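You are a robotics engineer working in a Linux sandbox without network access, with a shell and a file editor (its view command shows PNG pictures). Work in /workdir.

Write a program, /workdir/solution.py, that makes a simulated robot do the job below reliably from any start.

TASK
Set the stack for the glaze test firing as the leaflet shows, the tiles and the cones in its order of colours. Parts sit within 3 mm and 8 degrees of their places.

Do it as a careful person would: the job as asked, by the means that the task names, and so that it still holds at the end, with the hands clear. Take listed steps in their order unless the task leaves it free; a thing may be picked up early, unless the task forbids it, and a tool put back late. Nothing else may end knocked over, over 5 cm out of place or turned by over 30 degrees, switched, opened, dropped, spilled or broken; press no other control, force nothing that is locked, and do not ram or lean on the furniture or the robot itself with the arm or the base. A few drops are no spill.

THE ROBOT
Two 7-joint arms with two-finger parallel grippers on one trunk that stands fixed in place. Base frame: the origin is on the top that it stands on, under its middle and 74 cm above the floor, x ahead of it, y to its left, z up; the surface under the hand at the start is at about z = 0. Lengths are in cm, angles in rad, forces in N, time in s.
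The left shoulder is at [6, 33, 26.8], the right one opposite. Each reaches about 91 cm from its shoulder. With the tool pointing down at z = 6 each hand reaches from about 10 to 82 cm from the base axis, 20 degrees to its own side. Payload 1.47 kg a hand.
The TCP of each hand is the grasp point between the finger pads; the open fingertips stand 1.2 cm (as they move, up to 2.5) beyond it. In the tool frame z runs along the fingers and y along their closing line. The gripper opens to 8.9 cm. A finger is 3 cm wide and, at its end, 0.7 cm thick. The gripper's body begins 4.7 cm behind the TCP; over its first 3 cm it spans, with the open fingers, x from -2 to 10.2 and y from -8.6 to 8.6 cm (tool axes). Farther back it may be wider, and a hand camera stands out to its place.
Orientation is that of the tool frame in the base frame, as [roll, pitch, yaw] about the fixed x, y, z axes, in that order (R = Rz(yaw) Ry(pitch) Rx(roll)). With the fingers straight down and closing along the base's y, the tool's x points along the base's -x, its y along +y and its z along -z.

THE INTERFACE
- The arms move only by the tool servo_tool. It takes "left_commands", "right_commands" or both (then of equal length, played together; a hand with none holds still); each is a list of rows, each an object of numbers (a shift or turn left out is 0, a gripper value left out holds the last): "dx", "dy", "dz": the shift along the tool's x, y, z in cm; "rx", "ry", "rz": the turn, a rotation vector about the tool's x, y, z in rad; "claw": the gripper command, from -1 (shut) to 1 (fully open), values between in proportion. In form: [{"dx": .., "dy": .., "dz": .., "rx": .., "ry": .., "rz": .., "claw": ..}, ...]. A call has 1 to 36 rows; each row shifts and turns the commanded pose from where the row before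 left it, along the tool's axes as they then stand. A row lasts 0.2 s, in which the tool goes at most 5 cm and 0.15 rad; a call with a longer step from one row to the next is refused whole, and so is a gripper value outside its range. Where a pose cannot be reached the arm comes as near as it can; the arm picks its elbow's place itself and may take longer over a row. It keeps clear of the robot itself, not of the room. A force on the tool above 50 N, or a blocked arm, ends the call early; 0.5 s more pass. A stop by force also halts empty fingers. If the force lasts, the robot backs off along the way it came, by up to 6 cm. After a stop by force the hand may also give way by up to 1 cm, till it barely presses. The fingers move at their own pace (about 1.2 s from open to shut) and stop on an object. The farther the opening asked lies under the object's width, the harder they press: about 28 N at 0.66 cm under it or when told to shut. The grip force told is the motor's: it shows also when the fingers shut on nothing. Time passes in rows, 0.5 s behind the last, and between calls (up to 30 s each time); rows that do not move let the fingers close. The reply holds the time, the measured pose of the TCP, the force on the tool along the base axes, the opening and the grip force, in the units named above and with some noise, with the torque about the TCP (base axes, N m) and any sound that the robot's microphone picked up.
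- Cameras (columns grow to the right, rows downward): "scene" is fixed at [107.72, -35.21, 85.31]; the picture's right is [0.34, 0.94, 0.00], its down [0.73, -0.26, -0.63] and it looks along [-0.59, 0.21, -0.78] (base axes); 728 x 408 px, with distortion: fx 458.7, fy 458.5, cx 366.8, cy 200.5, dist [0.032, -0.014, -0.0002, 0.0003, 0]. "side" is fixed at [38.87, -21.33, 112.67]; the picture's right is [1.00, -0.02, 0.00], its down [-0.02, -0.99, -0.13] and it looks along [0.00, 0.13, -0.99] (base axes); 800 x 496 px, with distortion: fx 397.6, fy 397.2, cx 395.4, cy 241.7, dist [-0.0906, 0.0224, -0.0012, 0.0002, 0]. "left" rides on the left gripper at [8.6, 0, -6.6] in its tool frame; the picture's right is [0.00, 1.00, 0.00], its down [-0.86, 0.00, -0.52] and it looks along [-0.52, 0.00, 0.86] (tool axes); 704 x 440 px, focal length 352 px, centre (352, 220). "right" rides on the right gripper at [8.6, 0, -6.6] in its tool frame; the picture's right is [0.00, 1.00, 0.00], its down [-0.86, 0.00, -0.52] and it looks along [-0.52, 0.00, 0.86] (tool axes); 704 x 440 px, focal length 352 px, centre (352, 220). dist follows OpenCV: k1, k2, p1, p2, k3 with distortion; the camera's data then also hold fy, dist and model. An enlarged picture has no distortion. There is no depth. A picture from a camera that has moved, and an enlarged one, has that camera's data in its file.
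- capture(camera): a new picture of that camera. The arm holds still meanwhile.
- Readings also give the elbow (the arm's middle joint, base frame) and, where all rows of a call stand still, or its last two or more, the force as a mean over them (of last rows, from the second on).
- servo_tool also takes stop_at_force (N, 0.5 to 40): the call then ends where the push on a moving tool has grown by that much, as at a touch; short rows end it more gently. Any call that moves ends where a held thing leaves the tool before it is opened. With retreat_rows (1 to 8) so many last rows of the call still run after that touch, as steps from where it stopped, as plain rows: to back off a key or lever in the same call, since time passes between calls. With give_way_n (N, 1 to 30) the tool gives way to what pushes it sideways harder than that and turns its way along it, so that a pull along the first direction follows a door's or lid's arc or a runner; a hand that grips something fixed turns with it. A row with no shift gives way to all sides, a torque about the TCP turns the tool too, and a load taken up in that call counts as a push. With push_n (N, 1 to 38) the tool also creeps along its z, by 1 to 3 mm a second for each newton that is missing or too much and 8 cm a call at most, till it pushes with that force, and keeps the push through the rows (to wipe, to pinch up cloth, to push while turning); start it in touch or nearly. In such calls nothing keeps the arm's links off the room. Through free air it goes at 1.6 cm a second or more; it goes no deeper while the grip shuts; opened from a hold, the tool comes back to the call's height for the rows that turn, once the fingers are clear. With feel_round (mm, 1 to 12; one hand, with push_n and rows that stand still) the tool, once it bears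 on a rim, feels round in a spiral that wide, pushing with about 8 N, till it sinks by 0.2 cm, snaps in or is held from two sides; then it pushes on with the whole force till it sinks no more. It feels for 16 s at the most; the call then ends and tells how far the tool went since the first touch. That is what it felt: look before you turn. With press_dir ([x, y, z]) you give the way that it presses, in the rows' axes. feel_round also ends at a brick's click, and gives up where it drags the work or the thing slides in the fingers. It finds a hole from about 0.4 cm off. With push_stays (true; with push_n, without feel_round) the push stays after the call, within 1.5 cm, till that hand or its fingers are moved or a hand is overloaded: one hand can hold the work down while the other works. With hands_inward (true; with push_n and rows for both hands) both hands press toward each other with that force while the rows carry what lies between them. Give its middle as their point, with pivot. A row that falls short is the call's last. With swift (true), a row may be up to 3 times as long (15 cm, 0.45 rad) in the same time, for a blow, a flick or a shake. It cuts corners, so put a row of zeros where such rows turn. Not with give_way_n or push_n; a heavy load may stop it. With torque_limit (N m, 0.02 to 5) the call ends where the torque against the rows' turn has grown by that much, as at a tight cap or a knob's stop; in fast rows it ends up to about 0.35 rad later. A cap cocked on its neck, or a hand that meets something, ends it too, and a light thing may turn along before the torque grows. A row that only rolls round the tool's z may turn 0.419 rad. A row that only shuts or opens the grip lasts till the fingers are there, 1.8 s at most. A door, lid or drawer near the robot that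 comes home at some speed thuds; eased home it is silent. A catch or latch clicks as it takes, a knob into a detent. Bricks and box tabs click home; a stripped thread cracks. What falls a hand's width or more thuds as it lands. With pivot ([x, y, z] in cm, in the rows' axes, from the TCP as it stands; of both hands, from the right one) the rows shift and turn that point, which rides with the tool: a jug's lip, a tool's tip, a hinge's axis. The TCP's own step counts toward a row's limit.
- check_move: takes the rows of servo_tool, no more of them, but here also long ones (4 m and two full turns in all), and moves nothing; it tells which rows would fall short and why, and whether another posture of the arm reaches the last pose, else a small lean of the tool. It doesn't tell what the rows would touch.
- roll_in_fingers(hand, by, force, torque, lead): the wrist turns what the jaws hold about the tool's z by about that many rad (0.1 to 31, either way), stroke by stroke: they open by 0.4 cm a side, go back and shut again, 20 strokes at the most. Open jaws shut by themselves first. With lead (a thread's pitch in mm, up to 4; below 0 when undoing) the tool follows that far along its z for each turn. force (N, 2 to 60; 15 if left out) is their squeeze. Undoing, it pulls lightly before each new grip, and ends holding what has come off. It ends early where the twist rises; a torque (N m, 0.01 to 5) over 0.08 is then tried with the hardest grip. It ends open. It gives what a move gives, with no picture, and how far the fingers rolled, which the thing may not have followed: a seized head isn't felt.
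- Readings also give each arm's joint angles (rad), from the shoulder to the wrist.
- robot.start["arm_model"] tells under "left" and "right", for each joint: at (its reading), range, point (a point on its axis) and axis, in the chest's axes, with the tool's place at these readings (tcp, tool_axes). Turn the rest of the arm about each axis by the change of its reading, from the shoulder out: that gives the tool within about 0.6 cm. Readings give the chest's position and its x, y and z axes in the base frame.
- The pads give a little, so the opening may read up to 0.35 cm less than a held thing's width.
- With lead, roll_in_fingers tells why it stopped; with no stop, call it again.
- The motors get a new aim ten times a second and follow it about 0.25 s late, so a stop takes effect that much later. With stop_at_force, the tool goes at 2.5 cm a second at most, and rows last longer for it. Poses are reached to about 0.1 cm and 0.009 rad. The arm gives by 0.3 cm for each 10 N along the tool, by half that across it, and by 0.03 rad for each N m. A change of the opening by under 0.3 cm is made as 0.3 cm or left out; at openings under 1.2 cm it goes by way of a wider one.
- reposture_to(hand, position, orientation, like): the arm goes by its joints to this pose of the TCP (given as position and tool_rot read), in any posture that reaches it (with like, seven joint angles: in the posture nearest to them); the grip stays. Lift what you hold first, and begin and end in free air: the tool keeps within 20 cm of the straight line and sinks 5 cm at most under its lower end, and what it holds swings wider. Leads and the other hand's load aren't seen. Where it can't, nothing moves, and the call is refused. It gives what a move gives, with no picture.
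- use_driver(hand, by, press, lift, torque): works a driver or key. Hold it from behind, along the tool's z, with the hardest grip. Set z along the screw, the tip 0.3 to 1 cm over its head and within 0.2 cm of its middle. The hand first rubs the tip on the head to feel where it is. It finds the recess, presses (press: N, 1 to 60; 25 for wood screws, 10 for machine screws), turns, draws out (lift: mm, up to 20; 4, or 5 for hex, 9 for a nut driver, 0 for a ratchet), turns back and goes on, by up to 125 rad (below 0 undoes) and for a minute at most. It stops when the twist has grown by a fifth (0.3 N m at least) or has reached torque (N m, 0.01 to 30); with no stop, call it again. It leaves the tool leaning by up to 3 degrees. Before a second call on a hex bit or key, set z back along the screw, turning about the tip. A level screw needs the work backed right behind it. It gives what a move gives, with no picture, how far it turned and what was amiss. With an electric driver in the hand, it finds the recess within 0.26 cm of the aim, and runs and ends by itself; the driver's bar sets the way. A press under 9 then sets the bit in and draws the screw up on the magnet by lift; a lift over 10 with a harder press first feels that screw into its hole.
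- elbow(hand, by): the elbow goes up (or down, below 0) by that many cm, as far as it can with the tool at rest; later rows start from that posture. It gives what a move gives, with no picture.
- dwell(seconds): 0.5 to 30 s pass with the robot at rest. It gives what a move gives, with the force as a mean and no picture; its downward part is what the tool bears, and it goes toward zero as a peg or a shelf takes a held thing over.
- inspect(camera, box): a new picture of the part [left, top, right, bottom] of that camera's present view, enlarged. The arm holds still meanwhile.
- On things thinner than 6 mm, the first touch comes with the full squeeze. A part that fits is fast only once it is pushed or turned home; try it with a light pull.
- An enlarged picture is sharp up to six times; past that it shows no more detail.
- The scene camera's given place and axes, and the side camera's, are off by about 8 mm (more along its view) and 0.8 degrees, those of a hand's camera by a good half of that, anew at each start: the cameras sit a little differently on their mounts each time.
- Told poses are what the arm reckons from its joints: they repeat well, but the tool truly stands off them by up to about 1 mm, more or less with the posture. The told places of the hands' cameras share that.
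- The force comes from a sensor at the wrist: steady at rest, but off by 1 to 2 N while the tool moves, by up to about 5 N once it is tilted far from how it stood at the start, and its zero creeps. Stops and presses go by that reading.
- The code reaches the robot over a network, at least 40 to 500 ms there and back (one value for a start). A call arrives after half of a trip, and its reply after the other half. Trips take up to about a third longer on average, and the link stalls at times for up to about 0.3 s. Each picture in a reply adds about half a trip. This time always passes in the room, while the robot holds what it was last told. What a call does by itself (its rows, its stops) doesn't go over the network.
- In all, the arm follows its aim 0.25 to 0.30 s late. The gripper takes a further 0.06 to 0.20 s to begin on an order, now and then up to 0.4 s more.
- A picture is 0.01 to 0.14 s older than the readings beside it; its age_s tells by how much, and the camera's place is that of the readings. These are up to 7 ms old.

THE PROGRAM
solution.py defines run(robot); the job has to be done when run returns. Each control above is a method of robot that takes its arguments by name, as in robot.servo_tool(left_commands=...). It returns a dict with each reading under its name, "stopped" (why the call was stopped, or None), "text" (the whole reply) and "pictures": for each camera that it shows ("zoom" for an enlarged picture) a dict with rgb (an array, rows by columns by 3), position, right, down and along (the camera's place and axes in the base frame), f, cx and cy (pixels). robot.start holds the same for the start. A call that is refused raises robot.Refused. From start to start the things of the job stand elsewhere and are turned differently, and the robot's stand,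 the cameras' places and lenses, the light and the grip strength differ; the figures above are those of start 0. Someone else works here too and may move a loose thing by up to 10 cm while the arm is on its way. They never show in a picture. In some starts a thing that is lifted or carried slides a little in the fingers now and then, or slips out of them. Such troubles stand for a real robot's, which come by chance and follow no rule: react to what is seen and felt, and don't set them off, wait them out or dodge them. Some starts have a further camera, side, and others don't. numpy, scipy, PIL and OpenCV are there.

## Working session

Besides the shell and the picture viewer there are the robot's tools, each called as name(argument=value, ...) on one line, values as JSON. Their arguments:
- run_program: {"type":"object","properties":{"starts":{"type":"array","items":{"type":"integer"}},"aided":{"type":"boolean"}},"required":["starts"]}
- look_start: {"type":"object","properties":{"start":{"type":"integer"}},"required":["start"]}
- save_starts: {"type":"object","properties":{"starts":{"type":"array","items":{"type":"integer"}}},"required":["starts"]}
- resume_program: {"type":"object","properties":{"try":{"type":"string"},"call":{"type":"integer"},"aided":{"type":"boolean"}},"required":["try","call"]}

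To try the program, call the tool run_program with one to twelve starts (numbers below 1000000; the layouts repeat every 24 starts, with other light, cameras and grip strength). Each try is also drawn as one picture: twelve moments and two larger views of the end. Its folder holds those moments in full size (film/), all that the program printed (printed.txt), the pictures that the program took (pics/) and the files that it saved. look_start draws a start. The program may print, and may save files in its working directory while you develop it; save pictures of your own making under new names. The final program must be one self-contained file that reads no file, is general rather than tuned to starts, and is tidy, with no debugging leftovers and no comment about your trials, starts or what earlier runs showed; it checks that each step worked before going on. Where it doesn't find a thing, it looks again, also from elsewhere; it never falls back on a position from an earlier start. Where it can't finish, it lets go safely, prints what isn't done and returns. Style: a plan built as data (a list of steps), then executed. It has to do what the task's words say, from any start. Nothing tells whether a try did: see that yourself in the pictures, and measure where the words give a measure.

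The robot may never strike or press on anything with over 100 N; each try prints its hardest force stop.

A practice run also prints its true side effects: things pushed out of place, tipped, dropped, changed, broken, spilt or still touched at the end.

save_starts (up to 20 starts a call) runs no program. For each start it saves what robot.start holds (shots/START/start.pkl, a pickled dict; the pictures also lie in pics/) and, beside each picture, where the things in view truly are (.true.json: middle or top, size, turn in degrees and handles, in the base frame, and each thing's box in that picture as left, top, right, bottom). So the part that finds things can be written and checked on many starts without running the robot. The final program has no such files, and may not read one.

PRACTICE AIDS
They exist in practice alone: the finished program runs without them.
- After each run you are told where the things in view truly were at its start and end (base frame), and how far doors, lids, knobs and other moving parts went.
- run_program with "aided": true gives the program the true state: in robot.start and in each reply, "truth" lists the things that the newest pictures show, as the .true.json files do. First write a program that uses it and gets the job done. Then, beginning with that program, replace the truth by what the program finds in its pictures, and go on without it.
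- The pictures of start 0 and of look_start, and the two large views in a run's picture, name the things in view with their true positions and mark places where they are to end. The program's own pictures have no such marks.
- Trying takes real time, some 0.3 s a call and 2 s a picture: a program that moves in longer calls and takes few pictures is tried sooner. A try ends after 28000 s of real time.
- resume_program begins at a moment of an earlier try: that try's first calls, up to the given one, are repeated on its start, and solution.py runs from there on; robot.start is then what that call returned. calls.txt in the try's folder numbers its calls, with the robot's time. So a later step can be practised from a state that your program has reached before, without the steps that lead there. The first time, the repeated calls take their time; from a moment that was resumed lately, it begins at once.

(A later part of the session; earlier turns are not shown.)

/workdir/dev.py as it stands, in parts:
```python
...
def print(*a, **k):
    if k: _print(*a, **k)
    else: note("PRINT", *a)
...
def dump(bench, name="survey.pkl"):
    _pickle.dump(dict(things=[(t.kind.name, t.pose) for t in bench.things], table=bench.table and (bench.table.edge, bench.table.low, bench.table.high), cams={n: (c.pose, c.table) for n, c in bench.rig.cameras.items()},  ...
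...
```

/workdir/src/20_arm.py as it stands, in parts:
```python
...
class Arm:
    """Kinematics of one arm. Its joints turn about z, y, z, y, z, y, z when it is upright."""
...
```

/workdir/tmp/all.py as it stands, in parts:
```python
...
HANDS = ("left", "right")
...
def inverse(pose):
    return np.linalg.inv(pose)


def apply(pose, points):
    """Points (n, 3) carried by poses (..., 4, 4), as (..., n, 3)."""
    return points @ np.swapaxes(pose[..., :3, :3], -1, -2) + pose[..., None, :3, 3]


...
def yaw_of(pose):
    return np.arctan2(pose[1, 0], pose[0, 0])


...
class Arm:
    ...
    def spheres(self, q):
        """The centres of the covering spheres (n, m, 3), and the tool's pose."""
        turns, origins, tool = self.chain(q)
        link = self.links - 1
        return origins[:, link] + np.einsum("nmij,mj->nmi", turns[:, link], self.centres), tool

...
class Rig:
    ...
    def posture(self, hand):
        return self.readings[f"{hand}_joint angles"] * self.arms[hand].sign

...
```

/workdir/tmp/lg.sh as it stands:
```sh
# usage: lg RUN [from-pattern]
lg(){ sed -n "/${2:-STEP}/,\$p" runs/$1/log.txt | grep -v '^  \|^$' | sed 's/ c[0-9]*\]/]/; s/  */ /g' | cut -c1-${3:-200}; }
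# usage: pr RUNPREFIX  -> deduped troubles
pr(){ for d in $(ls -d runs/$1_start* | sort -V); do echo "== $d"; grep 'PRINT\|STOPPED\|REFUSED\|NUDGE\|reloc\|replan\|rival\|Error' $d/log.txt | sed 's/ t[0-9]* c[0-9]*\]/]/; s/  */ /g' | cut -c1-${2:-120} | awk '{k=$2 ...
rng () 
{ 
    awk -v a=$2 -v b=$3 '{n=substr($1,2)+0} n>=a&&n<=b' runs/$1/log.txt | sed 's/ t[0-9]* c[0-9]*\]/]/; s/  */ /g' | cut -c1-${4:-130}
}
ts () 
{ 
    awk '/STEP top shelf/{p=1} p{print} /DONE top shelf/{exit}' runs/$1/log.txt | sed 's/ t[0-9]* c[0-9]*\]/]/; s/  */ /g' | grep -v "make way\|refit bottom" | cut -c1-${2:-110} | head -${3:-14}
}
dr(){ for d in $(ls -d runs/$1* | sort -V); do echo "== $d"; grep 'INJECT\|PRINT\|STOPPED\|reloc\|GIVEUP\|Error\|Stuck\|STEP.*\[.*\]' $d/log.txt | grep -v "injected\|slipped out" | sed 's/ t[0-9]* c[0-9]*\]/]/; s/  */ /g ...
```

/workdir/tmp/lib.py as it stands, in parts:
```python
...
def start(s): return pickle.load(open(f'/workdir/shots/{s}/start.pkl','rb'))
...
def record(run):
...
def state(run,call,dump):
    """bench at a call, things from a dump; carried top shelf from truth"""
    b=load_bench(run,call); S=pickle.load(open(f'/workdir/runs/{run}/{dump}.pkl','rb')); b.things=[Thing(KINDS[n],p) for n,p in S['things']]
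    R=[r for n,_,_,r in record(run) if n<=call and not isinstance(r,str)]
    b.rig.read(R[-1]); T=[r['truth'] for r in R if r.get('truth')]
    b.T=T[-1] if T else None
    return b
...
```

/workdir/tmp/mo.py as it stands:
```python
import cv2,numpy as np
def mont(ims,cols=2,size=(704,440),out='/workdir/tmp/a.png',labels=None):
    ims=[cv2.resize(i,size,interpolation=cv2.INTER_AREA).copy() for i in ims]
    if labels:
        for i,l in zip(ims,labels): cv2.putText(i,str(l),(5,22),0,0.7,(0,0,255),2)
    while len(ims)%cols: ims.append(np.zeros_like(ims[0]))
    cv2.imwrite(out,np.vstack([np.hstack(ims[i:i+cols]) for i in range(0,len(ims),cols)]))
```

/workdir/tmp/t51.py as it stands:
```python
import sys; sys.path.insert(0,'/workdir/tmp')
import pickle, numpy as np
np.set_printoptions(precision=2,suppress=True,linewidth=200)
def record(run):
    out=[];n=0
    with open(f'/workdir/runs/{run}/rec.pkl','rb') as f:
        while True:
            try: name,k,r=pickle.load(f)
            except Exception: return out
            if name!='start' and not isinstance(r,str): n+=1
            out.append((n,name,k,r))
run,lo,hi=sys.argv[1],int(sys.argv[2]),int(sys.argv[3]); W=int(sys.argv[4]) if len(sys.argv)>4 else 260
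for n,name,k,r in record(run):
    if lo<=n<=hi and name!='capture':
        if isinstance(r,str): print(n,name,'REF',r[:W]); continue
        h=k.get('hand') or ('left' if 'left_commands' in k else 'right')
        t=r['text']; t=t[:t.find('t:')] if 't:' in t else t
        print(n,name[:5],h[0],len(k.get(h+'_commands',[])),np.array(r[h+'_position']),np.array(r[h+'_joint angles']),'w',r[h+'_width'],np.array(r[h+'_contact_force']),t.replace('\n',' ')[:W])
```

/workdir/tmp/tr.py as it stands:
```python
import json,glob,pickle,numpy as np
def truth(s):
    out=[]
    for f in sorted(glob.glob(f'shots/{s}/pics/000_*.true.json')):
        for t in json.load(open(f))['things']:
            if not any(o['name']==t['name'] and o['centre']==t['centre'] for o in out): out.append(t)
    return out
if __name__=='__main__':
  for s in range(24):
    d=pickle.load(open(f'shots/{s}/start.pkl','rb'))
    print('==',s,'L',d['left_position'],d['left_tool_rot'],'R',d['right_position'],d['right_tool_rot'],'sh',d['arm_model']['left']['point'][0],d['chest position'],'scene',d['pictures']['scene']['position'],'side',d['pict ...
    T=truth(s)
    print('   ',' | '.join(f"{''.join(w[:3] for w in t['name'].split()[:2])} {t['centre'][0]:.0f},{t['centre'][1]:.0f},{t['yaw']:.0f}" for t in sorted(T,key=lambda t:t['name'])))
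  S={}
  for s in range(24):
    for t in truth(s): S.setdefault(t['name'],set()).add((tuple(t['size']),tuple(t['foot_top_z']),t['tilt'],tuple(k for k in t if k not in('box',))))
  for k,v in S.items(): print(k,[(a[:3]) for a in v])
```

```bash
cd /workdir && . tmp/lg.sh && rng 026_start62 200 214 170; python tmp/t51.py 026_start62 204 211 200; cat src/50_space.py src/65_table.py
```

```text
[200] in hand [0.89, 0.87, 0.85, 0.27, 0.2, 0.22, 0.15] [ 0. -0. 0.] [ 0. -0. -0.] ERR[ 0.01 0.05 -0.03] 0.0
[200] refit bottom shelf 0.89 369 [-0.01 -0.01] ERR[0.06 0.09 0. ] -0.3
[200] hover 1 [ 0.03 -0.02]
[201] down (0, 0) 0.0 True [-0.4, 0.0, 0.3]
[205] refit bottom shelf 0.88 205 [-0.02 -0.01] ERR[0.04 0.08 0. ] -0.3
[205] refit prop 0.81 125 [0.06 0. ] ERR[ 0.07 0.04 -0.07] 0.0
[205] DONE prop 3 [0.06]
[205] STEP extension right 2 direct
[206] make way left [10.] [24.]
[208] STOPPED reposture_to stopped (left hand): the arm was blocked (forearm on something outside); the commanded pose is now the measured one
[208] PRINT extension 1: the left arm was stopped: stopped (left hand): the arm was blocked (forearm on something outside); the commanded pose is now the measured one.
[208] STEP extension right 2 direct
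[209] make way left [12.] [26.]
[213] track extension 0.8 0.89 100 [0.16 0.06] ERR[-0.01 0.06 0. ] 0.0
204 servo r 11 [ 53.63 -17.06  16.03] [-0.9   0.97  1.58  1.94 -1.    1.38  0.77] w 4.36 [-0.3 -0.2 -0.1] 
206 servo r 1 [ 53.64 -17.09  16.05] [-0.9   0.97  1.58  1.94 -1.    1.38  0.77] w 4.36 [-0.1  0.1  0. ] 
207 repos l 0 [58.84 24.63 25.12] [ 1.1   0.16 -1.    1.91  0.19  1.   -1.11] w 4.36 [-0.5  0.5  0.1] 
208 repos l 0 [62.68 26.34 48.09] [ 0.74 -0.28 -0.41  2.08 -1.53  0.71 -0.04] w 4.36 [-0.7  0.6 -0.3] 
209 servo r 1 [ 53.64 -17.09  16.05] [-0.9   0.97  1.58  1.94 -1.    1.38  0.77] w 4.36 [-0.2  0.2 -0.1] 
210 repos l 0 [46.21 22.27 33.27] [ 0.22 -0.38  0.53  2.47 -1.2   1.24  0.18] w 4.36 [-0.1  0.5  0. ] 
211 repos l 0 [23.44 27.5  33.41] [-0.64 -0.92  0.36  2.36  0.39  1.97  0.33] w 4.36 [-0.4  0.4  0.2] 
# ------------------------------------------------------------------------ room to move in

TRAVEL_ROOM = 2.0       # kept around the hand and its load on free moves
TIGHT_ROOM = 0.15       # kept around the fingers beside a part
ARM_ROOM = 1.2          # kept around the arm's links on top of either
LOW_ELBOW = 1.2         # past this lean of the upper arm the robot raises its elbow by itself
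BENT_WRIST = 0.3        # the robot finds no way to a wrist that is straighter than this
COLUMN_ROOM = 3.0       # the robot keeps the body of a hand this far from its arm's column
FAR = 5.0               # more room than this does not matter

# The camera mast between the arms, and the space behind the robot's table.
MAST = [Solid(corners) for corners in (
    cylinder(5.1, 0, 4.2, corners=12), cylinder(3.8, 4, 7.2, corners=12),
    box((-11, 7.7), (-3, 3), (6.8, 9.7)),
    np.vstack([ring(2.3, 9, x=-1, corners=8), ring(2.3, 70, x=-15.6, corners=8)]),
    box((-24, 8), (-10, 10), (62, 100)))]
BEHIND = Solid(box((-100, -28), (-100, 100), (-1, 32)))


def wall_solids(wall):
    """The wall and the shelf on it, from the pose of the table's back edge (x into the wall)."""
    return [Solid(box(xs, (-200, 200), zs)).moved(wall)
            for xs, zs in (((1, 100), (-10, 200)), ((-21, 100), (71, 200)))]


def nearest(solids, points, reach):
    """Each point's distance from the solids, up to that reach."""
    distance = np.full(len(points), float(reach))
    order = np.argsort(points[:, 2])
    x, y, z = points[order].T
    for solid in solids:
        low, high = solid.low - reach, solid.high + reach
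        a, b = np.searchsorted(z, (low[2], high[2]))
        near = order[a:b][(x[a:b] > low[0]) & (x[a:b] < high[0])
                          & (y[a:b] > low[1]) & (y[a:b] < high[1])]
        if len(near):
            distance[near] = np.minimum(distance[near], solid.distance(points[near]))
    return distance


class Space:
    """The room that an arm has among solids, above a floor and beside the other arm's spheres.

    load is what the hand holds, as a thing in the tool's axes.
    """

    def __init__(self, arm, solids, spheres, width, load=None, floor=0.0):
        self.arm, self.solids, self.spheres, self.floor, self.load = arm, solids, spheres, floor, load
        self.points, self.extra = hand_skin(round(width, 1))
        self.body, self.fingers = (self.points[(self.extra > 0.3) == body] for body in (True, False))
        self.bulk = HAND_SOLIDS[:3]
        if load:
            more = apply(load.pose, load.kind.skin)
            self.points, self.extra = np.vstack([self.points, more]), np.r_[self.extra, 0 * more[:, 0]]
            self.bulk = self.bulk + load.solids
        self.peaks = np.vstack([s.corners[::len(s.corners) // 9 + 1] for s in solids])

    def hand_room(self, tools):
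        points = apply(tools, self.points)
        room = nearest(self.solids + self.arm.column, points.reshape(-1, 3), TRAVEL_ROOM + 1)
        room = np.minimum(room.reshape(points.shape[:2]), points[..., 2] - self.floor) - self.extra
        pose, peak = np.nonzero(length(self.peaks - tools[:, None, :3, 3]) < 25)
        local = np.einsum("nji,nj->ni", tools[pose, :3, :3], self.peaks[peak] - tools[pose, :3, 3])
        column = self.arm.column[0].distance(apply(tools, self.body)) - COLUMN_ROOM
        shield = self.arm.shield.distance(apply(tools, self.fingers)) - 4 * self.extra[:len(self.fingers)]
        room = np.hstack([room, column, shield]).min(1)
        np.minimum.at(room, pose, nearest(self.bulk, local, TRAVEL_ROOM + 1))
        return room

    def arm_room(self, q):
        centres, tools = self.arm.spheres(q)
        links, radii = self.arm.links, self.arm.radii
        outer = centres[:, links < 7]
        room = nearest(self.solids, outer.reshape(-1, 3), FAR + 7).reshape(outer.shape[:2])
        room = np.minimum(room, outer[..., 2] - self.floor * (links[links < 7] > 4))
        room = (room - radii[links < 7]).min(1)
        column = self.arm.column[0].distance(centres[:, (links > 4) & (links < 7)])
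        room = np.minimum(room, column.min(1) - 5)
        if self.load:
            corners = apply(tools @ self.load.pose, self.load.kind.corners[:8])
            centres = np.concatenate([centres, corners], 1)
            links, radii = np.r_[links, [7] * 8], np.r_[radii, [1] * 8]
        for these, (those, sizes) in (
                (links > 0, self.spheres),
                (links > 5, (centres[:, links < 4], radii[links < 4] - 1)),
                (links > 6, (centres[:, links == 4], radii[links == 4] - 1))):
            apart = length(centres[:, these, None] - those[..., None, :, :])
            room = np.minimum(room, (apart - radii[these, None] - sizes).min((1, 2)))
        return room - ARM_ROOM

    def room(self, q):
        room = self.arm_room(q)
        free = room > -2
        if free.any():
            room[free] = np.minimum(room[free], self.hand_room(self.arm.tool(q[free])))
        return room

    def lean(self, tools):
        """How far a shelf in the hand leans; any other load may lean as it likes."""
        if not self.load or self.load.kind is not TOP_SHELF:
            return np.zeros(len(tools))
        return np.arccos((tools @ self.load.pose)[:, 2, 2].clip(-1, 1))

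    def passable(self, starts, ends):
        """Which of these straight moves of the joints are clear and keep to the arm's rules."""
        first, last = self.arm.tool(starts)[:, :3, 3], self.arm.tool(ends)[:, :3, 3]
        rooms = np.c_[self.room(starts), self.room(ends)] - 0.3
        sweep = np.abs(ends - starts) @ (40, 40, 30, 30, 15, 15, 8)
        good = (starts[:, 5] * ends[:, 5] > 0) | (self.load is None)
        for parts in 2 ** np.arange(1, 8):
            index = np.repeat(np.flatnonzero(good & (sweep / parts > 1.5)), parts // 2)
            if not len(index):
                break
            share = np.resize(np.arange(1, parts, 2) / parts, len(index))[:, None]
            q = starts[index] + share * (ends - starts)[index]
            tools, a, b = self.arm.tool(q), first[index], last[index]
            tcp = tools[:, :3, 3]
            along = np.sum((tcp - a) * (b - a), axis=1) / (length(b - a) ** 2 + 1e-6)
            fine = ((length(tcp - a - along.clip(0, 1)[:, None] * (b - a)) < 16)
                    & (tcp[:, 2] > np.minimum(a[:, 2], b[:, 2]) - 3.5) & (self.lean(tools) < 0.2))
            good[index[~fine]] = False
            needed = (rooms[index] + 0.05 * sweep[index, None] * np.c_[share, 1 - share]).min(1)
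            index, q, needed = (a[good[index]] for a in (index, q, needed))
            if len(index):
                good[index[self.room(q) < needed.clip(max=TRAVEL_ROOM)]] = False
        return good

    def raised(self, q, height):
        tools = self.arm.tool(q)
        for share in (0.25, 0.5, 0.75, 1):
            q = self.arm.follow(q, at(z=height * share) @ tools, 1)
        return q

    def waypoints(self, start, goal, spread, random):
        """Free postures scattered round the way between two postures."""
        ends = np.array([start, goal])
        high = [self.raised(ends, height) for height in (6, 12, 22)]
        share = random.uniform(0, 1, (90, 1)).round(1)
        q = high[1][0] + share * (high[1][1] - high[1][0]) + random.normal(0, spread, (90, 7))
        for _ in range(4 if self.load and self.load.kind is TOP_SHELF else 0):
            loads = self.arm.tool(q) @ self.load.pose
            level = frame(spin(2, np.arctan2(loads[:, 1, 0], loads[:, 0, 0])), loads[:, :3, 3])
            q = self.arm.follow(q, level @ inverse(self.load.pose), 2)
        q = np.vstack([*high, q])
        q = q[(self.arm.room_in_joints(q) > 0.12) & (self.lean(self.arm.tool(q)) < 0.05)
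              & (np.abs(q[:, 1]) < max(LOW_ELBOW, *np.abs(ends[:, 1]))) & (np.abs(q[:, 5]) > BENT_WRIST)]
        return q[self.room(q) > TRAVEL_ROOM + 0.4] if len(q) else q

    def route(self, start, goal, random, direct=True):
        """Postures that lead from start to goal by clear moves, or None."""
        if direct and self.passable(start[None], goal[None])[0]:
            return [goal]
        if self.load and start[5] * goal[5] < 0:
            return None
        trees = [[(0.0, [start])], [(0.0, [goal])]]
        tried = {(0, 0)}
        for spread in (0.15, 0.3, 0.45, 0.6, 0.8, 0.5, 1.0, 0.7, 1.2):
            samples = self.waypoints(start, goal, spread, random)
            for tree in trees if len(samples) else ():
                costs, tips = np.array([c for c, _ in tree]), np.array([p[-1] for _, p in tree])
                prices = travel_time(samples[:, None], tips)
                parents = (prices + 0.2 * costs).argmin(1)
                for n in np.flatnonzero(self.passable(tips[parents], samples)):
                    cost, path = tree[parents[n]]
                    tree.append((cost + prices[n, parents[n]], path + [samples[n]]))
            (out, a), (back, b) = ((np.array([c for c, _ in t]), np.array([p[-1] for _, p in t]))
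                                   for t in trees)
            joins = travel_time(a[:, None], b)
            ranking = np.argsort(joins * 2 + out[:, None] + back, axis=None)
            pairs = (divmod(int(n), len(b)) for n in ranking)
            pairs = list(itertools.islice((pair for pair in pairs if pair not in tried), 80))
            tried.update(pairs)
            i, j = np.reshape(pairs, (-1, 2)).T.astype(int)
            joined = self.passable(a[i], b[j]) if pairs else np.zeros(0, bool)
            if joined.any():
                best = np.where(joined, joins[i, j] + out[i] + back[j], np.inf).argmin()
                return self.shortened(trees[0][i[best]][1] + trees[1][j[best]][1][::-1], direct)
        return None

    def shortened(self, path, direct):
        """The path without its start and without the postures that can be left out."""
        path, kept, here = np.array(path), [], 0
        while here < len(path) - 1:
            clear = self.passable(np.tile(path[here], (len(path) - here - 1, 1)), path[here + 1:])
            clear[-1] &= direct or here > 0
            here += 1 + max(np.flatnonzero(clear), default=0)
            kept.append(path[here])
        return kept


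def easy(arm, q):
    """Which postures the robot readily takes and leaves."""
    return (arm.room_in_joints(q) > 0.25) & (np.abs(q[:, 1]) < LOW_ELBOW) & (q[:, 5] > BENT_WRIST)


def travel_time(a, b):
    """About how many seconds a move between postures takes; the wrist is slow to bend over."""
    change = np.abs(a - b)
    return (1.2 * change.any(-1) + 0.8 * change.max(-1) + 0.5 * change @ (1, 1, 0.8, 0.8, 0.5, 0.5, 0.1)
            + 5 * (a[..., 5] * b[..., 5] < 0))


# ------------------------------------------------------------------- the table and the wall

class Table:
    """The table top, as a rectangle in the axes of its back edge (x points into the wall)."""

    def __init__(self, edge, low, high):
        self.edge, self.low, self.high = edge, low, high

    def area(self, step, centre=(0, 0, 0), reach=np.inf):
        """A grid of points on the top, up to that reach from a centre."""
        middle = apply(inverse(self.edge), np.array([centre], float))[0, :2].clip(self.low, self.high)
        xs, ys = (np.arange(a, b, step) for a, b in
                  zip(np.maximum(self.low, middle - reach), np.minimum(self.high, middle + reach)))
        x, y = np.meshgrid(xs, ys, indexing="ij")
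        return apply(self.edge, np.stack([x, y, 0 * x], -1))


def measure_table(views):
    """Finds the table's top and the side on which the wall stands. None if that does not show."""
    area = box(np.arange(-50, 150), np.arange(-120, 120), (0,)).reshape(200, 240, 3)
    votes = {colour: np.zeros(area.shape[:2]) for colour in ("table", "cream", "brown")}
    seen = np.full(area.shape[:2], 0.1)
    for view in views:
        sees = view.sees(area.reshape(-1, 3)).reshape(area.shape[:2])
        sees &= length(area - view.eye[:3, 3]) < 3 * view.eye[2, 3]
        pixels = view.project(area)[0]
        seen += sees
        for colour, vote in votes.items():
            vote += sees * view.chance(colour, pixels)
    top, wall, floor = (cv2.GaussianBlur(vote / seen, (0, 0), 2) for vote in votes.values())
    fall = -np.stack(np.gradient(top), -1)
    border = (top * (wall + floor) > 0.1) & (length(fall) > 0.03)
    count, labels, sizes, _ = cv2.connectedComponentsWithStats(np.uint8(top > 0.5))
    inside = area[(labels > 0) & (sizes[labels, cv2.CC_STAT_AREA] > 300)]
    if len(inside) < 1000:
        return None

    def border_length(angle):
        """The length of the longest straight border that faces that way."""
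        normal = np.array([np.cos(angle), np.sin(angle)])
        weights = (fall[border] @ normal).clip(0) ** 5 / length(fall[border]) ** 4
        counts = np.histogram(area[border][:, :2] @ normal, 800, (-200, 200), weights=weights)[0]
        return gaussian_filter1d(counts.astype(float), 2).max()

    sides = np.radians(np.arange(90)[:, None] + (0, 90, 180, 270))
    options = []
    for angle in max(sides, key=lambda four: sum(border_length(a) ** 2 for a in four)):
        local = apply(at(yaw=-angle), inside)[:, :2]
        low, high = np.sort(local, axis=0)[[25, -25]]
        beyond = area @ spin(2, angle)[:, 0] - high[0]
        evidence = (wall - 2 * floor)[(beyond > 4) & (beyond < 40)].sum()
        options.append((evidence * (high[0] - low[0] < 100) * (high[0] > 38), angle, low, high))
    options.sort(key=lambda option: -option[0])
    evidence, angle, low, high = options[0]
    note("table", np.degrees(angle).round(), low.round(1), high.round(1), [round(o[0]) for o in options])  #D
    if evidence < 100 + 2 * max(options[1][0], 0):
        return None
    return Table(at(yaw=angle) @ at(high[0]), low - (high[0] - 1, -1), high - (high[0] + 1, 1))
```

```bash
cd /workdir/tmp && cat > t65.py <<'E'
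from lib import *
run='026_start62'; b=state(run,208,'after_prop 3'); arm=b.rig.arms['left']; print('edge',b.table.edge[:2,3],np.degrees(yaw_of(b.table.edge)))
R=[(n,name,k,r) for n,name,k,r in record(run) if 206<=n<=208]
for n,name,k,r in R:
    print(n,name,k if name=='reposture_to' else '', r if isinstance(r,str) else (r['t'],r['left_joint angles'],r['left_elbow'],r.get('text','')[:300] if n==208 else ''))
q=b.rig.posture('left'); c=arm.spheres(q[None])[0][0]
loc=apply(inverse(b.table.edge),c)
for l,p,w,r in zip(arm.links,c,loc,arm.radii): print(l,p.round(1),'wall',(w[0]+r).round(1),'top',(p[2]+r).round(1),r)
E
python t65.py | cut -c1-420
```

```text
edge [ 0. 46.] 90.0
206 servo_tool  (389.1, [1.196, 0.731, -1.606, 1.567, 0.628, 1.672, -0.949], [17.98, 16.78, 48.7], '')
207 reposture_to {'hand': 'left', 'position': [58.816933683850436, 24.70003267046329, 25.100275422154073], 'orientation': [-3.0236566997895142, -0.10262187665376143, -1.1466611158220734], 'like': [1.1590901022015319, 0.1757885566290666, -1.0733967050844517, 1.9078893142823417, 0.2172148715564107, 1.0042133637686954, -1.1400856264240877]} (391.1, [1.1, 0.157, -1.002, 1.909, 0.187, 1.0, -1.115], [13.32, 28.39, 55.32], 
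208 reposture_to {'hand': 'left', 'position': [59.99892965522773, 17.338862033743787, 44.79781538555934], 'orientation': [-1.6088248437953985, 0.4149555356088659, -1.601586690149926], 'like': [-0.09071376353469165, -0.04852280093055561, 0.6613684793231679, 2.3428444343192174, 0.7793284755854861, -0.8436401345096849, -2.5105760976598384]} (394.7, [0.738, -0.278, -0.41, 2.075, -1.531, 0.712, -0.035], [4.89, 36.81, 56.3
2 [ 1.3 27.8 26.8] wall -12.2 top 32.8 6.0
2 [ 0.2 28.8 32.1] wall -11.2 top 38.1 6.0
2 [-1.  29.8 37.4] wall -10.2 top 43.4 6.0
2 [ 3.6 35.2 38.3] wall -5.5 top 43.6 5.3
2 [ 2.5 36.1 43.1] wall -4.6 top 48.4 5.3
2 [ 1.5 37.1 48. ] wall -3.6 top 53.3 5.3
3 [ 2.7 36.1 52.5] wall -4.0 top 58.4 5.9
3 [ 4.2 35.  56.5] wall -5.1 top 62.4 5.9
4 [ 6.9 42.5 55.6] wall 2.2 top 61.3 5.7
4 [11.3 41.2 58.5] wall 0.9 top 64.2 5.7
4 [15.7 40.  61.3] wall -0.3 top 67.0 5.7
4 [14.2 34.2 61.8] wall -6.8 top 66.8 5.0
4 [18.1 32.6 60.8] wall -8.4 top 65.8 5.0
4 [22.  31.1 59.7] wall -9.9 top 64.7 5.0
4 [25.9 29.6 58.6] wall -11.4 top 63.6 5.0
5 [30.  28.7 61.7] wall -12.6 top 66.4 4.7
5 [34.8 27.  61.4] wall -14.3 top 66.1 4.7
5 [39.6 25.3 61.2] wall -16.0 top 65.9 4.7
6 [37.6 24.9 54.4] wall -16.1 top 59.4 5.0
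6 [38.8 17.2 55.6] wall -24.1 top 60.3 4.7
6 [43.2 18.9 54.2] wall -22.4 top 58.9 4.7
6 [47.7 20.6 52.8] wall -20.7 top 57.5 4.7
7 [51.4 22.1 51.6] wall -18.4 top 57.1 5.5
7 [56.4 24.  50.1] wall -16.5 top 55.6 5.5
7 [55.3 17.1 50.6] wall -26.5 top 53.0 2.4
7 [58.3 14.9 49.7] wall -28.7 top 52.1 2.4
7 [59.9 24.9 53.7] wall -17.9 top 56.9 3.2
7 [57.3 24.7 45.1] wall -18.1 top 48.3 3.2
7 [63.1 26.4 49.5] wall -16.6 top 52.5 3.0
7 [62.2 26.3 46.7] wall -16.7 top 49.7 3.0
```

View /workdir/runs/026_start62/film.png

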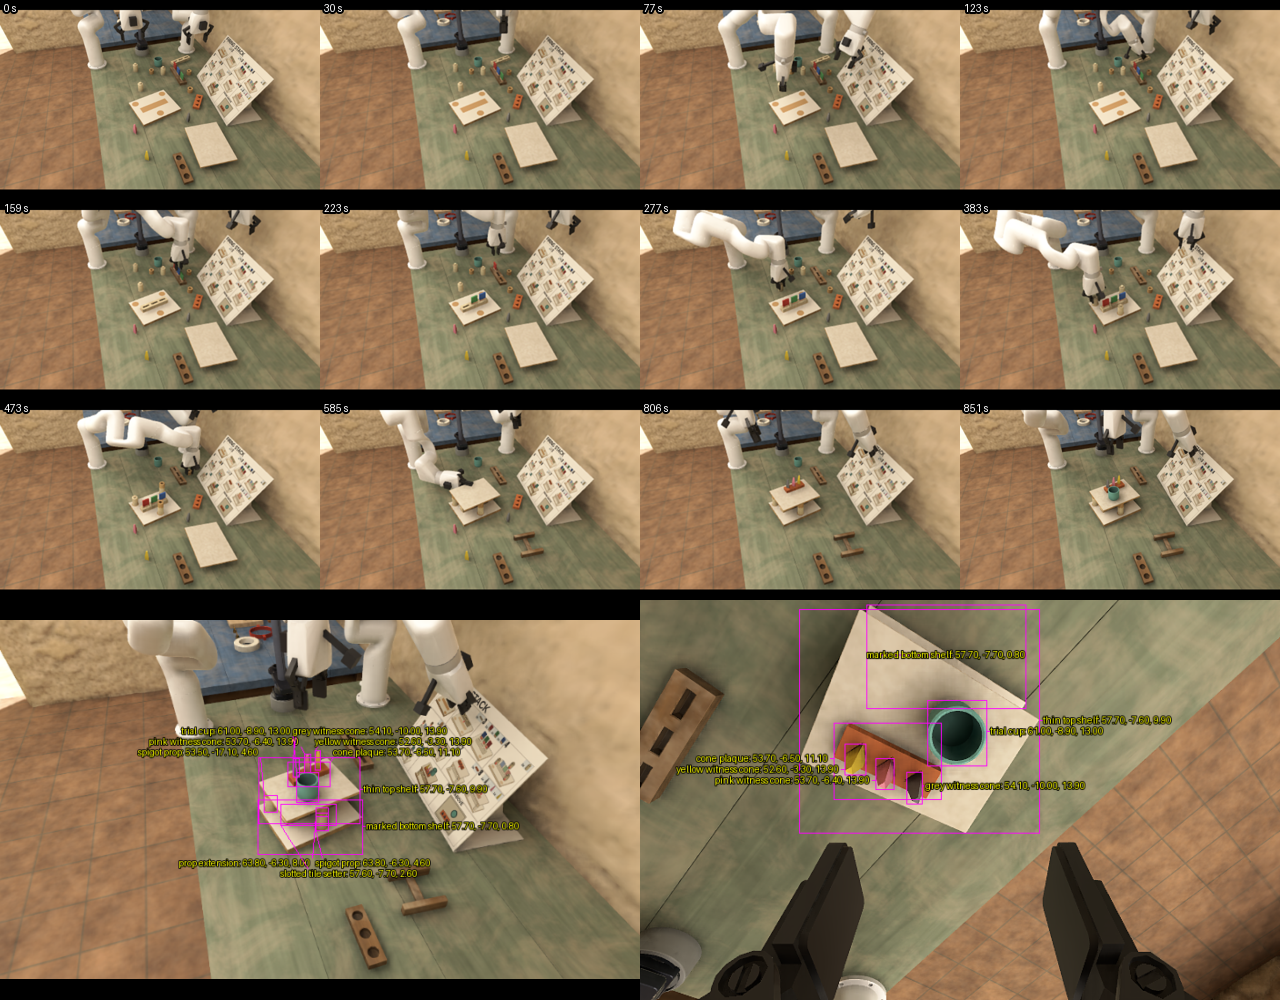

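```bash
cd /workdir/tmp && cat > t66.py <<'E'
from lib import *
rows=[]
for d in sorted(glob.glob('/workdir/runs/02[56]_start*')+glob.glob('/workdir/runs/019_start*')+glob.glob('/workdir/runs/022_start*')+glob.glob('/workdir/runs/018_start*')):
    run=d.split('/')[-1]; last={}; 
    for n,name,k,r in record(run):
        if name=='reposture_to':
            h=k['hand']; like=np.array(k['like']); q0=np.array(last[h])
            if isinstance(r,str): rows.append((run,n,h,q0,like,None,0,last[h+'w']))
            else: rows.append((run,n,h,q0,like,np.array(r[h+'_joint angles']),r['stopped'],last[h+'w']))
        if not isinstance(r,str):
            for h in HANDS:
                if h+'_joint angles' in r: last[h]=r[h+'_joint angles']; last[h+'w']=r[h+'_finger_force']>5
pickle.dump(rows,open('rep.pkl','wb'))
print(len(rows),sum(r[5] is None for r in rows))
ok=[r for r in rows if r[5] is not None]
dev=np.array([np.abs(r[5]-r[4]).max() for r in ok])
print(np.histogram(dev,[0,.05,.1,.2,.3,.5,1,2,9])[0])
for r,dv in zip(ok,dev):
    if dv>.5: print(r[0][:3],r[0][9:],r[1],r[2][0],'L' if r[7] else ' ',r[3].round(1),r[4].round(1),r[5].round(1),(r[6] or '')[20:50])
E
python t66.py | cut -c1-200
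```

```text
6811 133
[4498 1928  202   20   14   10    3    3]
018 17 6 r   [ 1.6 -0.4 -0.6  1.6  0.2  2.  -0.8] [ 1.  -1.1 -0.4  1.9 -0.2  2.   0.2] [ 0.4 -0.9 -0.3  1.9  0.   2.  -0.2] 
018 23 75 r   [-0.4  0.5  0.6  1.1 -0.2  1.7  1.3] [-1.3  1.1  1.8  1.4  0.8  1.9  0.1] [-1.   0.4  0.7  1.3  1.6  2.5 -0.1] 
018 23 192 r   [-1.3  1.2  2.3  2.  -0.7  2.   1. ] [-1.2  1.1  2.5  1.4 -0.7  2.6  1. ] [-1.7  0.7  2.3  1.5 -0.5  2.3  0.5] 
019 19 28 r   [ 1.2 -0.2 -0.3  1.3 -0.3  1.8 -0.9] [ 1.2 -1.1 -0.3  1.6  0.3  1.3 -1.6] [ 0.2 -0.8 -0.4  1.5  1.2  1.9 -2.1] 
019 20 11 r   [ 0.8 -0.2 -1.5  1.3 -0.2  2.   0.2] [ 0.1  1.  -2.8  1.9 -0.1  2.1  1. ] [ 0.8  0.8 -2.9  1.9 -0.3  2.2  1.5] 
019 23 21 r   [ 1.3 -0.6 -1.   1.5 -0.4  1.9 -2. ] [ 1.6 -1.1 -0.2  1.9 -0.7  2.2 -1.2] [ 1.  -1.  -0.2  2.  -0.4  1.9 -1.5] 
022 26 300 l L [ 2.  -1.  -1.2  2.9 -0.7  1.5  0.8] [ 2.2 -1.1 -1.4  2.2 -0.6  1.4  1.4] [ 2.  -1.  -1.2  2.8 -0.7  1.5  0.8]  the held thing left the tool;
022 28 413 l L [-0.1  0.3  0.4  1.9 -0.6  1.2 -1.1] [-1.   0.6  0.5  2.   0.6  1.4 -2.5] [-0.2  0.2  0.4  2.1 -0.5  1.  -1.1]  the held thing left the tool;
022 29 247 l L [ 2.2 -1.1 -1.3  2.4 -0.5  1.4  1.4] [ 1.4 -0.9 -1.8  1.7 -0.6  1.7  0.6] [ 2.1 -1.1 -1.4  2.3 -0.5  1.5  1.3]  the held thing left the tool;
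022 31 13 l   [-2.  -0.4  0.5  1.3  0.6  2.6 -0.2] [-2.6 -1.   0.8  1.3  0.6  2.2  0.6] [-1.9 -0.5  1.1  1.4  0.   2.   1.2] 
025 49 13 r   [-1.5  0.5  1.5  1.5 -0.6  1.9  0.8] [-0.5 -1.1  0.   2.1  0.4  2.  -1. ] [ 0.2 -0.7 -0.1  1.8 -3.  -1.7  2.6] 
025 49 249 r   [-0.4 -0.3 -0.1  2.3 -0.4  0.8 -2.3] [ 0.2 -1.1  0.   1.8 -0.1  1.3 -2.6] [-0.5 -0.5 -0.   1.  -2.5 -1.7  0.1] 
025 57 24 l   [-0.1  0.5  1.3  1.3 -0.6  2.2 -0.8] [ 0.1  1.2  2.4  1.3 -0.8  2.3 -1. ] [-0.4  0.6  2.   1.4 -0.2  2.  -1.5] 
026 62 208 l   [ 1.1  0.2 -1.   1.9  0.2  1.  -1.1] [-0.1 -0.   0.7  2.3  0.8 -0.8 -2.5] [ 0.7 -0.3 -0.4  2.1 -1.5  0.7 -0. ]  the arm was blocked (forearm 
026 67 43 l   [-0.3  0.3  1.5  1.5 -0.2  2.1  0.6] [ 0.4  1.2  2.7  1.3 -1.2  2.6  2.3] [-0.2  0.8  2.3  1.4 -0.7  2.2  1.9] 
026 71 37 r   [ 1.9 -0.5  0.4  1.5  0.4  2.   2.3] [ 1.3 -1.   0.1  0.6  0.9  1.4  2.4] [ 1.3 -0.8 -1.1  0.1  2.   1.7  2.5] 
```

```bash
cd /workdir/tmp && cat > t67.py <<'E'
from lib import *
rows=pickle.load(open('rep.pkl','rb'))
ok=[r for r in rows if r[5] is None or not r[6] or 'blocked' in r[6]]
Q0=np.array([r[3] for r in ok]); L=np.array([r[4] for r in ok]); ref=np.array([r[5] is None for r in ok])
dev=np.array([0 if r[5] is None else np.abs(r[5]-r[4]).max() for r in ok]); load=np.array([r[7] for r in ok])
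def st(name,m): print(f'{name:22s} n={m.sum():5d} refused={ref[m].sum():3d} >.2:{(dev[m]>.2).sum():3d} >.3:{(dev[m]>.3).sum():3d} >.5:{(dev[m]>.5).sum():3d} >1.5:{(dev[m]>1.5).sum()}')
e=[-2,-1.2,-1.1,-1,-.9,-.7,-.3,-.15,.15,.3,.7,.9,1,1.1,1.2,2]
for a,b in zip(e,e[1:]): st(f'q2 {a}..{b}',(L[:,1]>a)&(L[:,1]<=b))
for s0 in (1,-1):
    for s1 in (1,-1): st(f'q6 {s0}->{s1}',(Q0[:,5]*s0>0)&(L[:,5]*s1>0))
e=[0,.4,.8,1.2,1.6,2,2.5,3,4]
for a,b in zip(e,e[1:]): st(f'q4 {a}..{b}',(L[:,3]>a)&(L[:,3]<=b))
e=[.3,.6,1,1.5,2,2.2,2.4,2.6,4]
for a,b in zip(e,e[1:]): st(f'q6 {a}..{b}',(L[:,5]>a)&(L[:,5]<=b))
st('load',load); st('empty',~load)
for r,d in zip(ok,dev):
    if .25<d<.5 or (r[3][5]*r[4][5]<0 and 0): print(r[0][:3],r[0][9:],r[1],r[2][0],'L' if r[7] else ' ',r[4].round(1),(r[5]-r[4]).round(1))
E
python t67.py | cut -c1-200
```

```text
q2 -2..-1.2            n=   36 refused=  0 >.2:  0 >.3:  0 >.5:  0 >1.5:0
q2 -1.2..-1.1          n=  237 refused=  0 >.2:  5 >.3:  4 >.5:  2 >1.5:1
q2 -1.1..-1            n=  315 refused=  0 >.2:  9 >.3:  7 >.5:  5 >1.5:1
q2 -1..-0.9            n=  311 refused=  4 >.2:  1 >.3:  1 >.5:  0 >1.5:0
q2 -0.9..-0.7          n=  461 refused=  1 >.2:  1 >.3:  0 >.5:  0 >1.5:0
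q2 -0.7..-0.3          n=  763 refused=  3 >.2:  0 >.3:  0 >.5:  0 >1.5:0
q2 -0.3..-0.15         n=  232 refused=  1 >.2:  0 >.3:  0 >.5:  0 >1.5:0
q2 -0.15..0.15         n=  391 refused=  8 >.2: 16 >.3:  6 >.5:  1 >1.5:1
q2 0.15..0.3           n=  372 refused= 48 >.2:  1 >.3:  0 >.5:  0 >1.5:0
q2 0.3..0.7            n= 1406 refused= 33 >.2:  3 >.3:  2 >.5:  0 >1.5:0
q2 0.7..0.9            n=  802 refused= 14 >.2:  1 >.3:  0 >.5:  0 >1.5:0
q2 0.9..1              n=  529 refused=  8 >.2:  3 >.3:  2 >.5:  0 >1.5:0
q2 1..1.1              n=  626 refused= 10 >.2:  3 >.3:  3 >.5:  3 >1.5:0
q2 1.1..1.2            n=  293 refused=  3 >.2:  3 >.3:  2 >.5:  2 >1.5:0
q2 1.2..2              n=   29 refused=  0 >.2:  0 >.3:  0 >.5:  0 >1.5:0
q6 1->1                n= 6742 refused=130 >.2: 45 >.3: 26 >.5: 12 >1.5:2
q6 1->-1               n=   12 refused=  0 >.2:  1 >.3:  1 >.5:  1 >1.5:1
q6 -1->1               n=   13 refused=  0 >.2:  0 >.3:  0 >.5:  0 >1.5:0
q6 -1->-1              n=   36 refused=  3 >.2:  0 >.3:  0 >.5:  0 >1.5:0
q4 0..0.4              n=   13 refused=  1 >.2:  3 >.3:  2 >.5:  0 >1.5:0
q4 0.4..0.8            n=  164 refused=  2 >.2:  4 >.3:  2 >.5:  1 >1.5:0
q4 0.8..1.2            n=  587 refused=  3 >.2:  2 >.3:  0 >.5:  0 >1.5:0
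q4 1.2..1.6            n= 1275 refused= 14 >.2: 11 >.3:  9 >.5:  6 >1.5:0
q4 1.6..2              n= 1748 refused= 35 >.2: 15 >.3: 10 >.5:  4 >1.5:1
q4 2..2.5              n= 2113 refused= 21 >.2: 10 >.3:  4 >.5:  2 >1.5:2
q4 2.5..3              n=  903 refused= 57 >.2:  1 >.3:  0 >.5:  0 >1.5:0
q4 3..4                n=    0 refused=  0 >.2:  0 >.3:  0 >.5:  0 >1.5:0
q6 0.3..0.6            n=   71 refused=  0 >.2:  0 >.3:  0 >.5:  0 >1.5:0
q6 0.6..1              n=  514 refused=  5 >.2:  5 >.3:  1 >.5:  0 >1.5:0
q6 1..1.5              n= 2989 refused=100 >.2:  8 >.3:  6 >.5:  3 >1.5:1
q6 1.5..2              n= 2514 refused= 21 >.2: 11 >.3:  4 >.5:  2 >1.5:1
q6 2..2.2              n=  374 refused=  0 >.2: 10 >.3:  6 >.5:  3 >1.5:0
q6 2.2..2.4            n=  179 refused=  2 >.2:  5 >.3:  4 >.5:  2 >1.5:0
q6 2.4..2.6            n=   85 refused=  1 >.2:  4 >.3:  3 >.5:  1 >1.5:0
q6 2.6..4              n=   25 refused=  1 >.2:  2 >.3:  2 >.5:  1 >1.5:0
load                   n= 1353 refused= 78 >.2:  7 >.3:  2 >.5:  0 >1.5:0
empty                  n= 5450 refused= 55 >.2: 39 >.3: 25 >.5: 13 >1.5:3
018 15 70 l L [ 0.5  0.   0.3  2.2 -0.   0.9  0.7] [ 0.3  0.  -0.3  0.   0.  -0.  -0. ]
018 17 298 r   [ 0.9  0.9 -0.5  0.4  0.1  2.1 -0.2] [-0.1 -0.   0.3 -0.  -0.2  0.   0.1]
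018 18 19 r   [ 2.8 -0.8 -0.8  1.6 -0.9  2.   1.4] [-0.3  0.2 -0.   0.   0.2 -0.2 -0.2]
018 18 148 r   [ 1.6  0.1 -0.9  1.9  0.1  1.1  2.6] [-0.3 -0.   0.3 -0.  -0.   0.   0. ]
018 23 79 r   [-0.6  1.   2.5  1.5  0.   1.8 -0.4] [-0.3 -0.2 -0.1 -0.   0.3  0.1 -0.3]
018 23 234 l L [-0.1  0.   0.9  2.3 -0.   0.9  2.4] [ 0.4 -0.  -0.4 -0.   0.   0.   0. ]
018 23 260 r   [-0.   0.3  1.4  0.5 -0.1  1.9  1.1] [ 0.1 -0.  -0.3 -0.1  0.1  0.  -0. ]
018 23 269 r   [ 0.4  0.2  0.7  0.3 -0.2  1.6  2.1] [-0.1  0.   0.3  0.  -0.2  0.   0. ]
019 3 7 r   [ 1.2 -1.1 -0.6  1.8 -0.4  2.  -0.6] [-0.3  0.2 -0.   0.   0.2 -0.1 -0.2]
019 3 11 r   [ 1.1 -1.  -1.   1.2 -0.6  2.  -1. ] [-0.2  0.3 -0.3  0.   0.3 -0.1 -0.2]
022 28 167 l   [-1.3  0.9  2.5  1.2 -0.6  2.4  2.3] [-0.3 -0.2 -0.2  0.   0.2 -0.1 -0.2]
022 30 7 r   [ 0.7 -1.  -0.4  1.9 -0.2  1.7 -0.2] [-0.4  0.1  0.1  0.   0.2 -0.  -0.3]
022 30 11 r   [ 0.6 -1.1 -0.7  1.6 -0.4  2.  -1. ] [-0.5  0.4 -0.1  0.   0.3 -0.1 -0.4]
022 38 404 r   [ 0.6 -0.  -0.3  1.8 -0.4  1.3  0.2] [-0.4 -0.   0.4  0.   0.  -0.  -0. ]
022 41 86 l   [-0.3 -0.   0.6  2.3  0.   0.9  2. ] [ 0.3  0.  -0.3 -0.  -0.   0.   0. ]
025 48 23 r   [ 1.8 -1.1 -0.6  1.7  0.2  2.3  2.1] [-0.4  0.2 -0.  -0.   0.1  0.1 -0.4]
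025 49 111 l L [ 0.4  0.   0.5  2.2 -0.   0.9 -0.7] [ 0.3  0.  -0.3 -0.   0.   0.  -0. ]
025 54 12 r   [ 1.   0.6 -0.3  0.2  0.3  2.6  2. ] [-0.  -0.2  0.3  0.4 -0.2 -0.2  0. ]
025 59 11 r   [ 1.8 -1.1 -0.6  1.5 -0.5  2.5 -2.6] [-0.4  0.3 -0.1  0.   0.1 -0.2 -0.4]
026 63 70 l L [ 0.2  0.   0.5  2.2 -0.   0.9  0.8] [ 0.3 -0.  -0.3  0.   0.  -0.  -0. ]
026 64 88 l   [ 0.8  0.6 -0.1  0.2 -0.9  2.3 -0.9] [ 0.1 -0.2 -0.3  0.4  0.2 -0.1  0.1]
026 64 415 l   [-0.3 -0.   0.7  2.1  0.5  2.5  0.7] [ 0.4  0.  -0.4 -0.  -0.  -0.   0. ]
026 69 433 l L [ 0.6  0.   0.3  2.  -0.   1.2  0.8] [ 0.4  0.  -0.4 -0.   0.   0.  -0. ]
```

```bash
cd /workdir/tmp && cat >> t67.py <<'E'
print('----')
arms={h:Arm(start(0),h) for h in HANDS}
H=np.array([r[2] for r in ok]); ez=np.zeros(len(ok)); wz=ez.copy(); tz=ez.copy()
for h in HANDS:
    m=H==h; c,T=arms[h].spheres(L[m]*arms[h].sign); ez[m]=c[:,arms[h].links==3][:,-1,2]; wz[m]=c[:,arms[h].links==6][:,0,2]; tz[m]=T[:,2,3]
big=np.abs(L[:,1])>.8
e=[0,30,33,36,38,40,42,44,46,48,50,80]
for a,b in zip(e,e[1:]): st(f'ez {a}..{b}',big&(ez>a)&(ez<=b))
e=[-40,-15,-10,-5,0,5,10,15,20,40]
for a,b in zip(e,e[1:]): st(f'ez-wz {a}..{b}',big&(ez-wz>a)&(ez-wz<=b))
E
python t67.py | sed -n '/----/,$p'; grep -n "LOW_ELBOW\|easy(" ../src/*.py | cut -c1-150; sed -n 1,172p ../src/20_arm.py | grep -n "def " 
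```

```text
----
ez 0..30               n=    0 refused=  0 >.2:  0 >.3:  0 >.5:  0 >1.5:0
ez 30..33              n=    3 refused=  0 >.2:  0 >.3:  0 >.5:  0 >1.5:0
ez 33..36              n=   10 refused=  0 >.2:  0 >.3:  0 >.5:  0 >1.5:0
ez 36..38              n=   32 refused=  0 >.2:  0 >.3:  0 >.5:  0 >1.5:0
ez 38..40              n=  125 refused=  5 >.2:  0 >.3:  0 >.5:  0 >1.5:0
ez 40..42              n=  350 refused=  5 >.2:  1 >.3:  1 >.5:  0 >1.5:0
ez 42..44              n=  784 refused=  3 >.2:  4 >.3:  3 >.5:  3 >1.5:0
ez 44..46              n=  761 refused= 11 >.2: 15 >.3: 11 >.5:  8 >1.5:2
ez 46..48              n=  526 refused=  3 >.2:  3 >.3:  3 >.5:  1 >1.5:0
ez 48..50              n=  350 refused=  5 >.2:  2 >.3:  1 >.5:  0 >1.5:0
ez 50..80              n=   75 refused=  0 >.2:  1 >.3:  0 >.5:  0 >1.5:0
ez-wz -40..-15         n=  325 refused=  5 >.2: 25 >.3: 18 >.5: 11 >1.5:2
ez-wz -15..-10         n=  255 refused=  0 >.2:  1 >.3:  1 >.5:  1 >1.5:0
ez-wz -10..-5          n=  416 refused=  2 >.2:  0 >.3:  0 >.5:  0 >1.5:0
ez-wz -5..0            n=  541 refused=  0 >.2:  0 >.3:  0 >.5:  0 >1.5:0
ez-wz 0..5             n=  844 refused=  8 >.2:  0 >.3:  0 >.5:  0 >1.5:0
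ez-wz 5..10            n=  486 refused= 14 >.2:  0 >.3:  0 >.5:  0 >1.5:0
ez-wz 10..15           n=  113 refused=  2 >.2:  0 >.3:  0 >.5:  0 >1.5:0
ez-wz 15..20           n=   31 refused=  1 >.2:  0 >.3:  0 >.5:  0 >1.5:0
ez-wz 20..40           n=    5 refused=  0 >.2:  0 >.3:  0 >.5:  0 >1.5:0
../src/50_space.py:6:LOW_ELBOW = 1.2         # past this lean of the upper arm the robot raises its elbow by itself
../src/50_space.py:146:              & (np.abs(q[:, 1]) < max(LOW_ELBOW, *np.abs(ends[:, 1]))) & (np.abs(q[:, 5]) > BENT_WRIST)]
../src/50_space.py:191:def easy(arm, q):
../src/50_space.py:193:    return (arm.room_in_joints(q) > 0.25) & (np.abs(q[:, 1]) < LOW_ELBOW) & (q[:, 5] > BENT_WRIST)
../src/55_grips.py:166:            + 8 * (0.7 - hand_room[index]).clip(0) + 25 * blind[index] + 15 * (np.abs(q[:, 1]) - LOW_ELBOW).clip(0))
../src/70_bench.py:87:        q = q[easy(arm, q)]
../src/70_bench.py:130:        index, q = index[easy(arm, q)], q[easy(arm, q)]
18:def fingertip_reach(width):
24:def finger_solids(width):
47:def skin(solids, spacing):
62:def hand_skin(width):
72:    def __init__(self, start, hand):
102:    def chain(self, q):
114:    def tool(self, q):
117:    def spheres(self, q):
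123:    def room_in_joints(self, q):
126:    def postures(self, poses, samples=48):
159:    def follow(self, q, poses, rounds=3):
```

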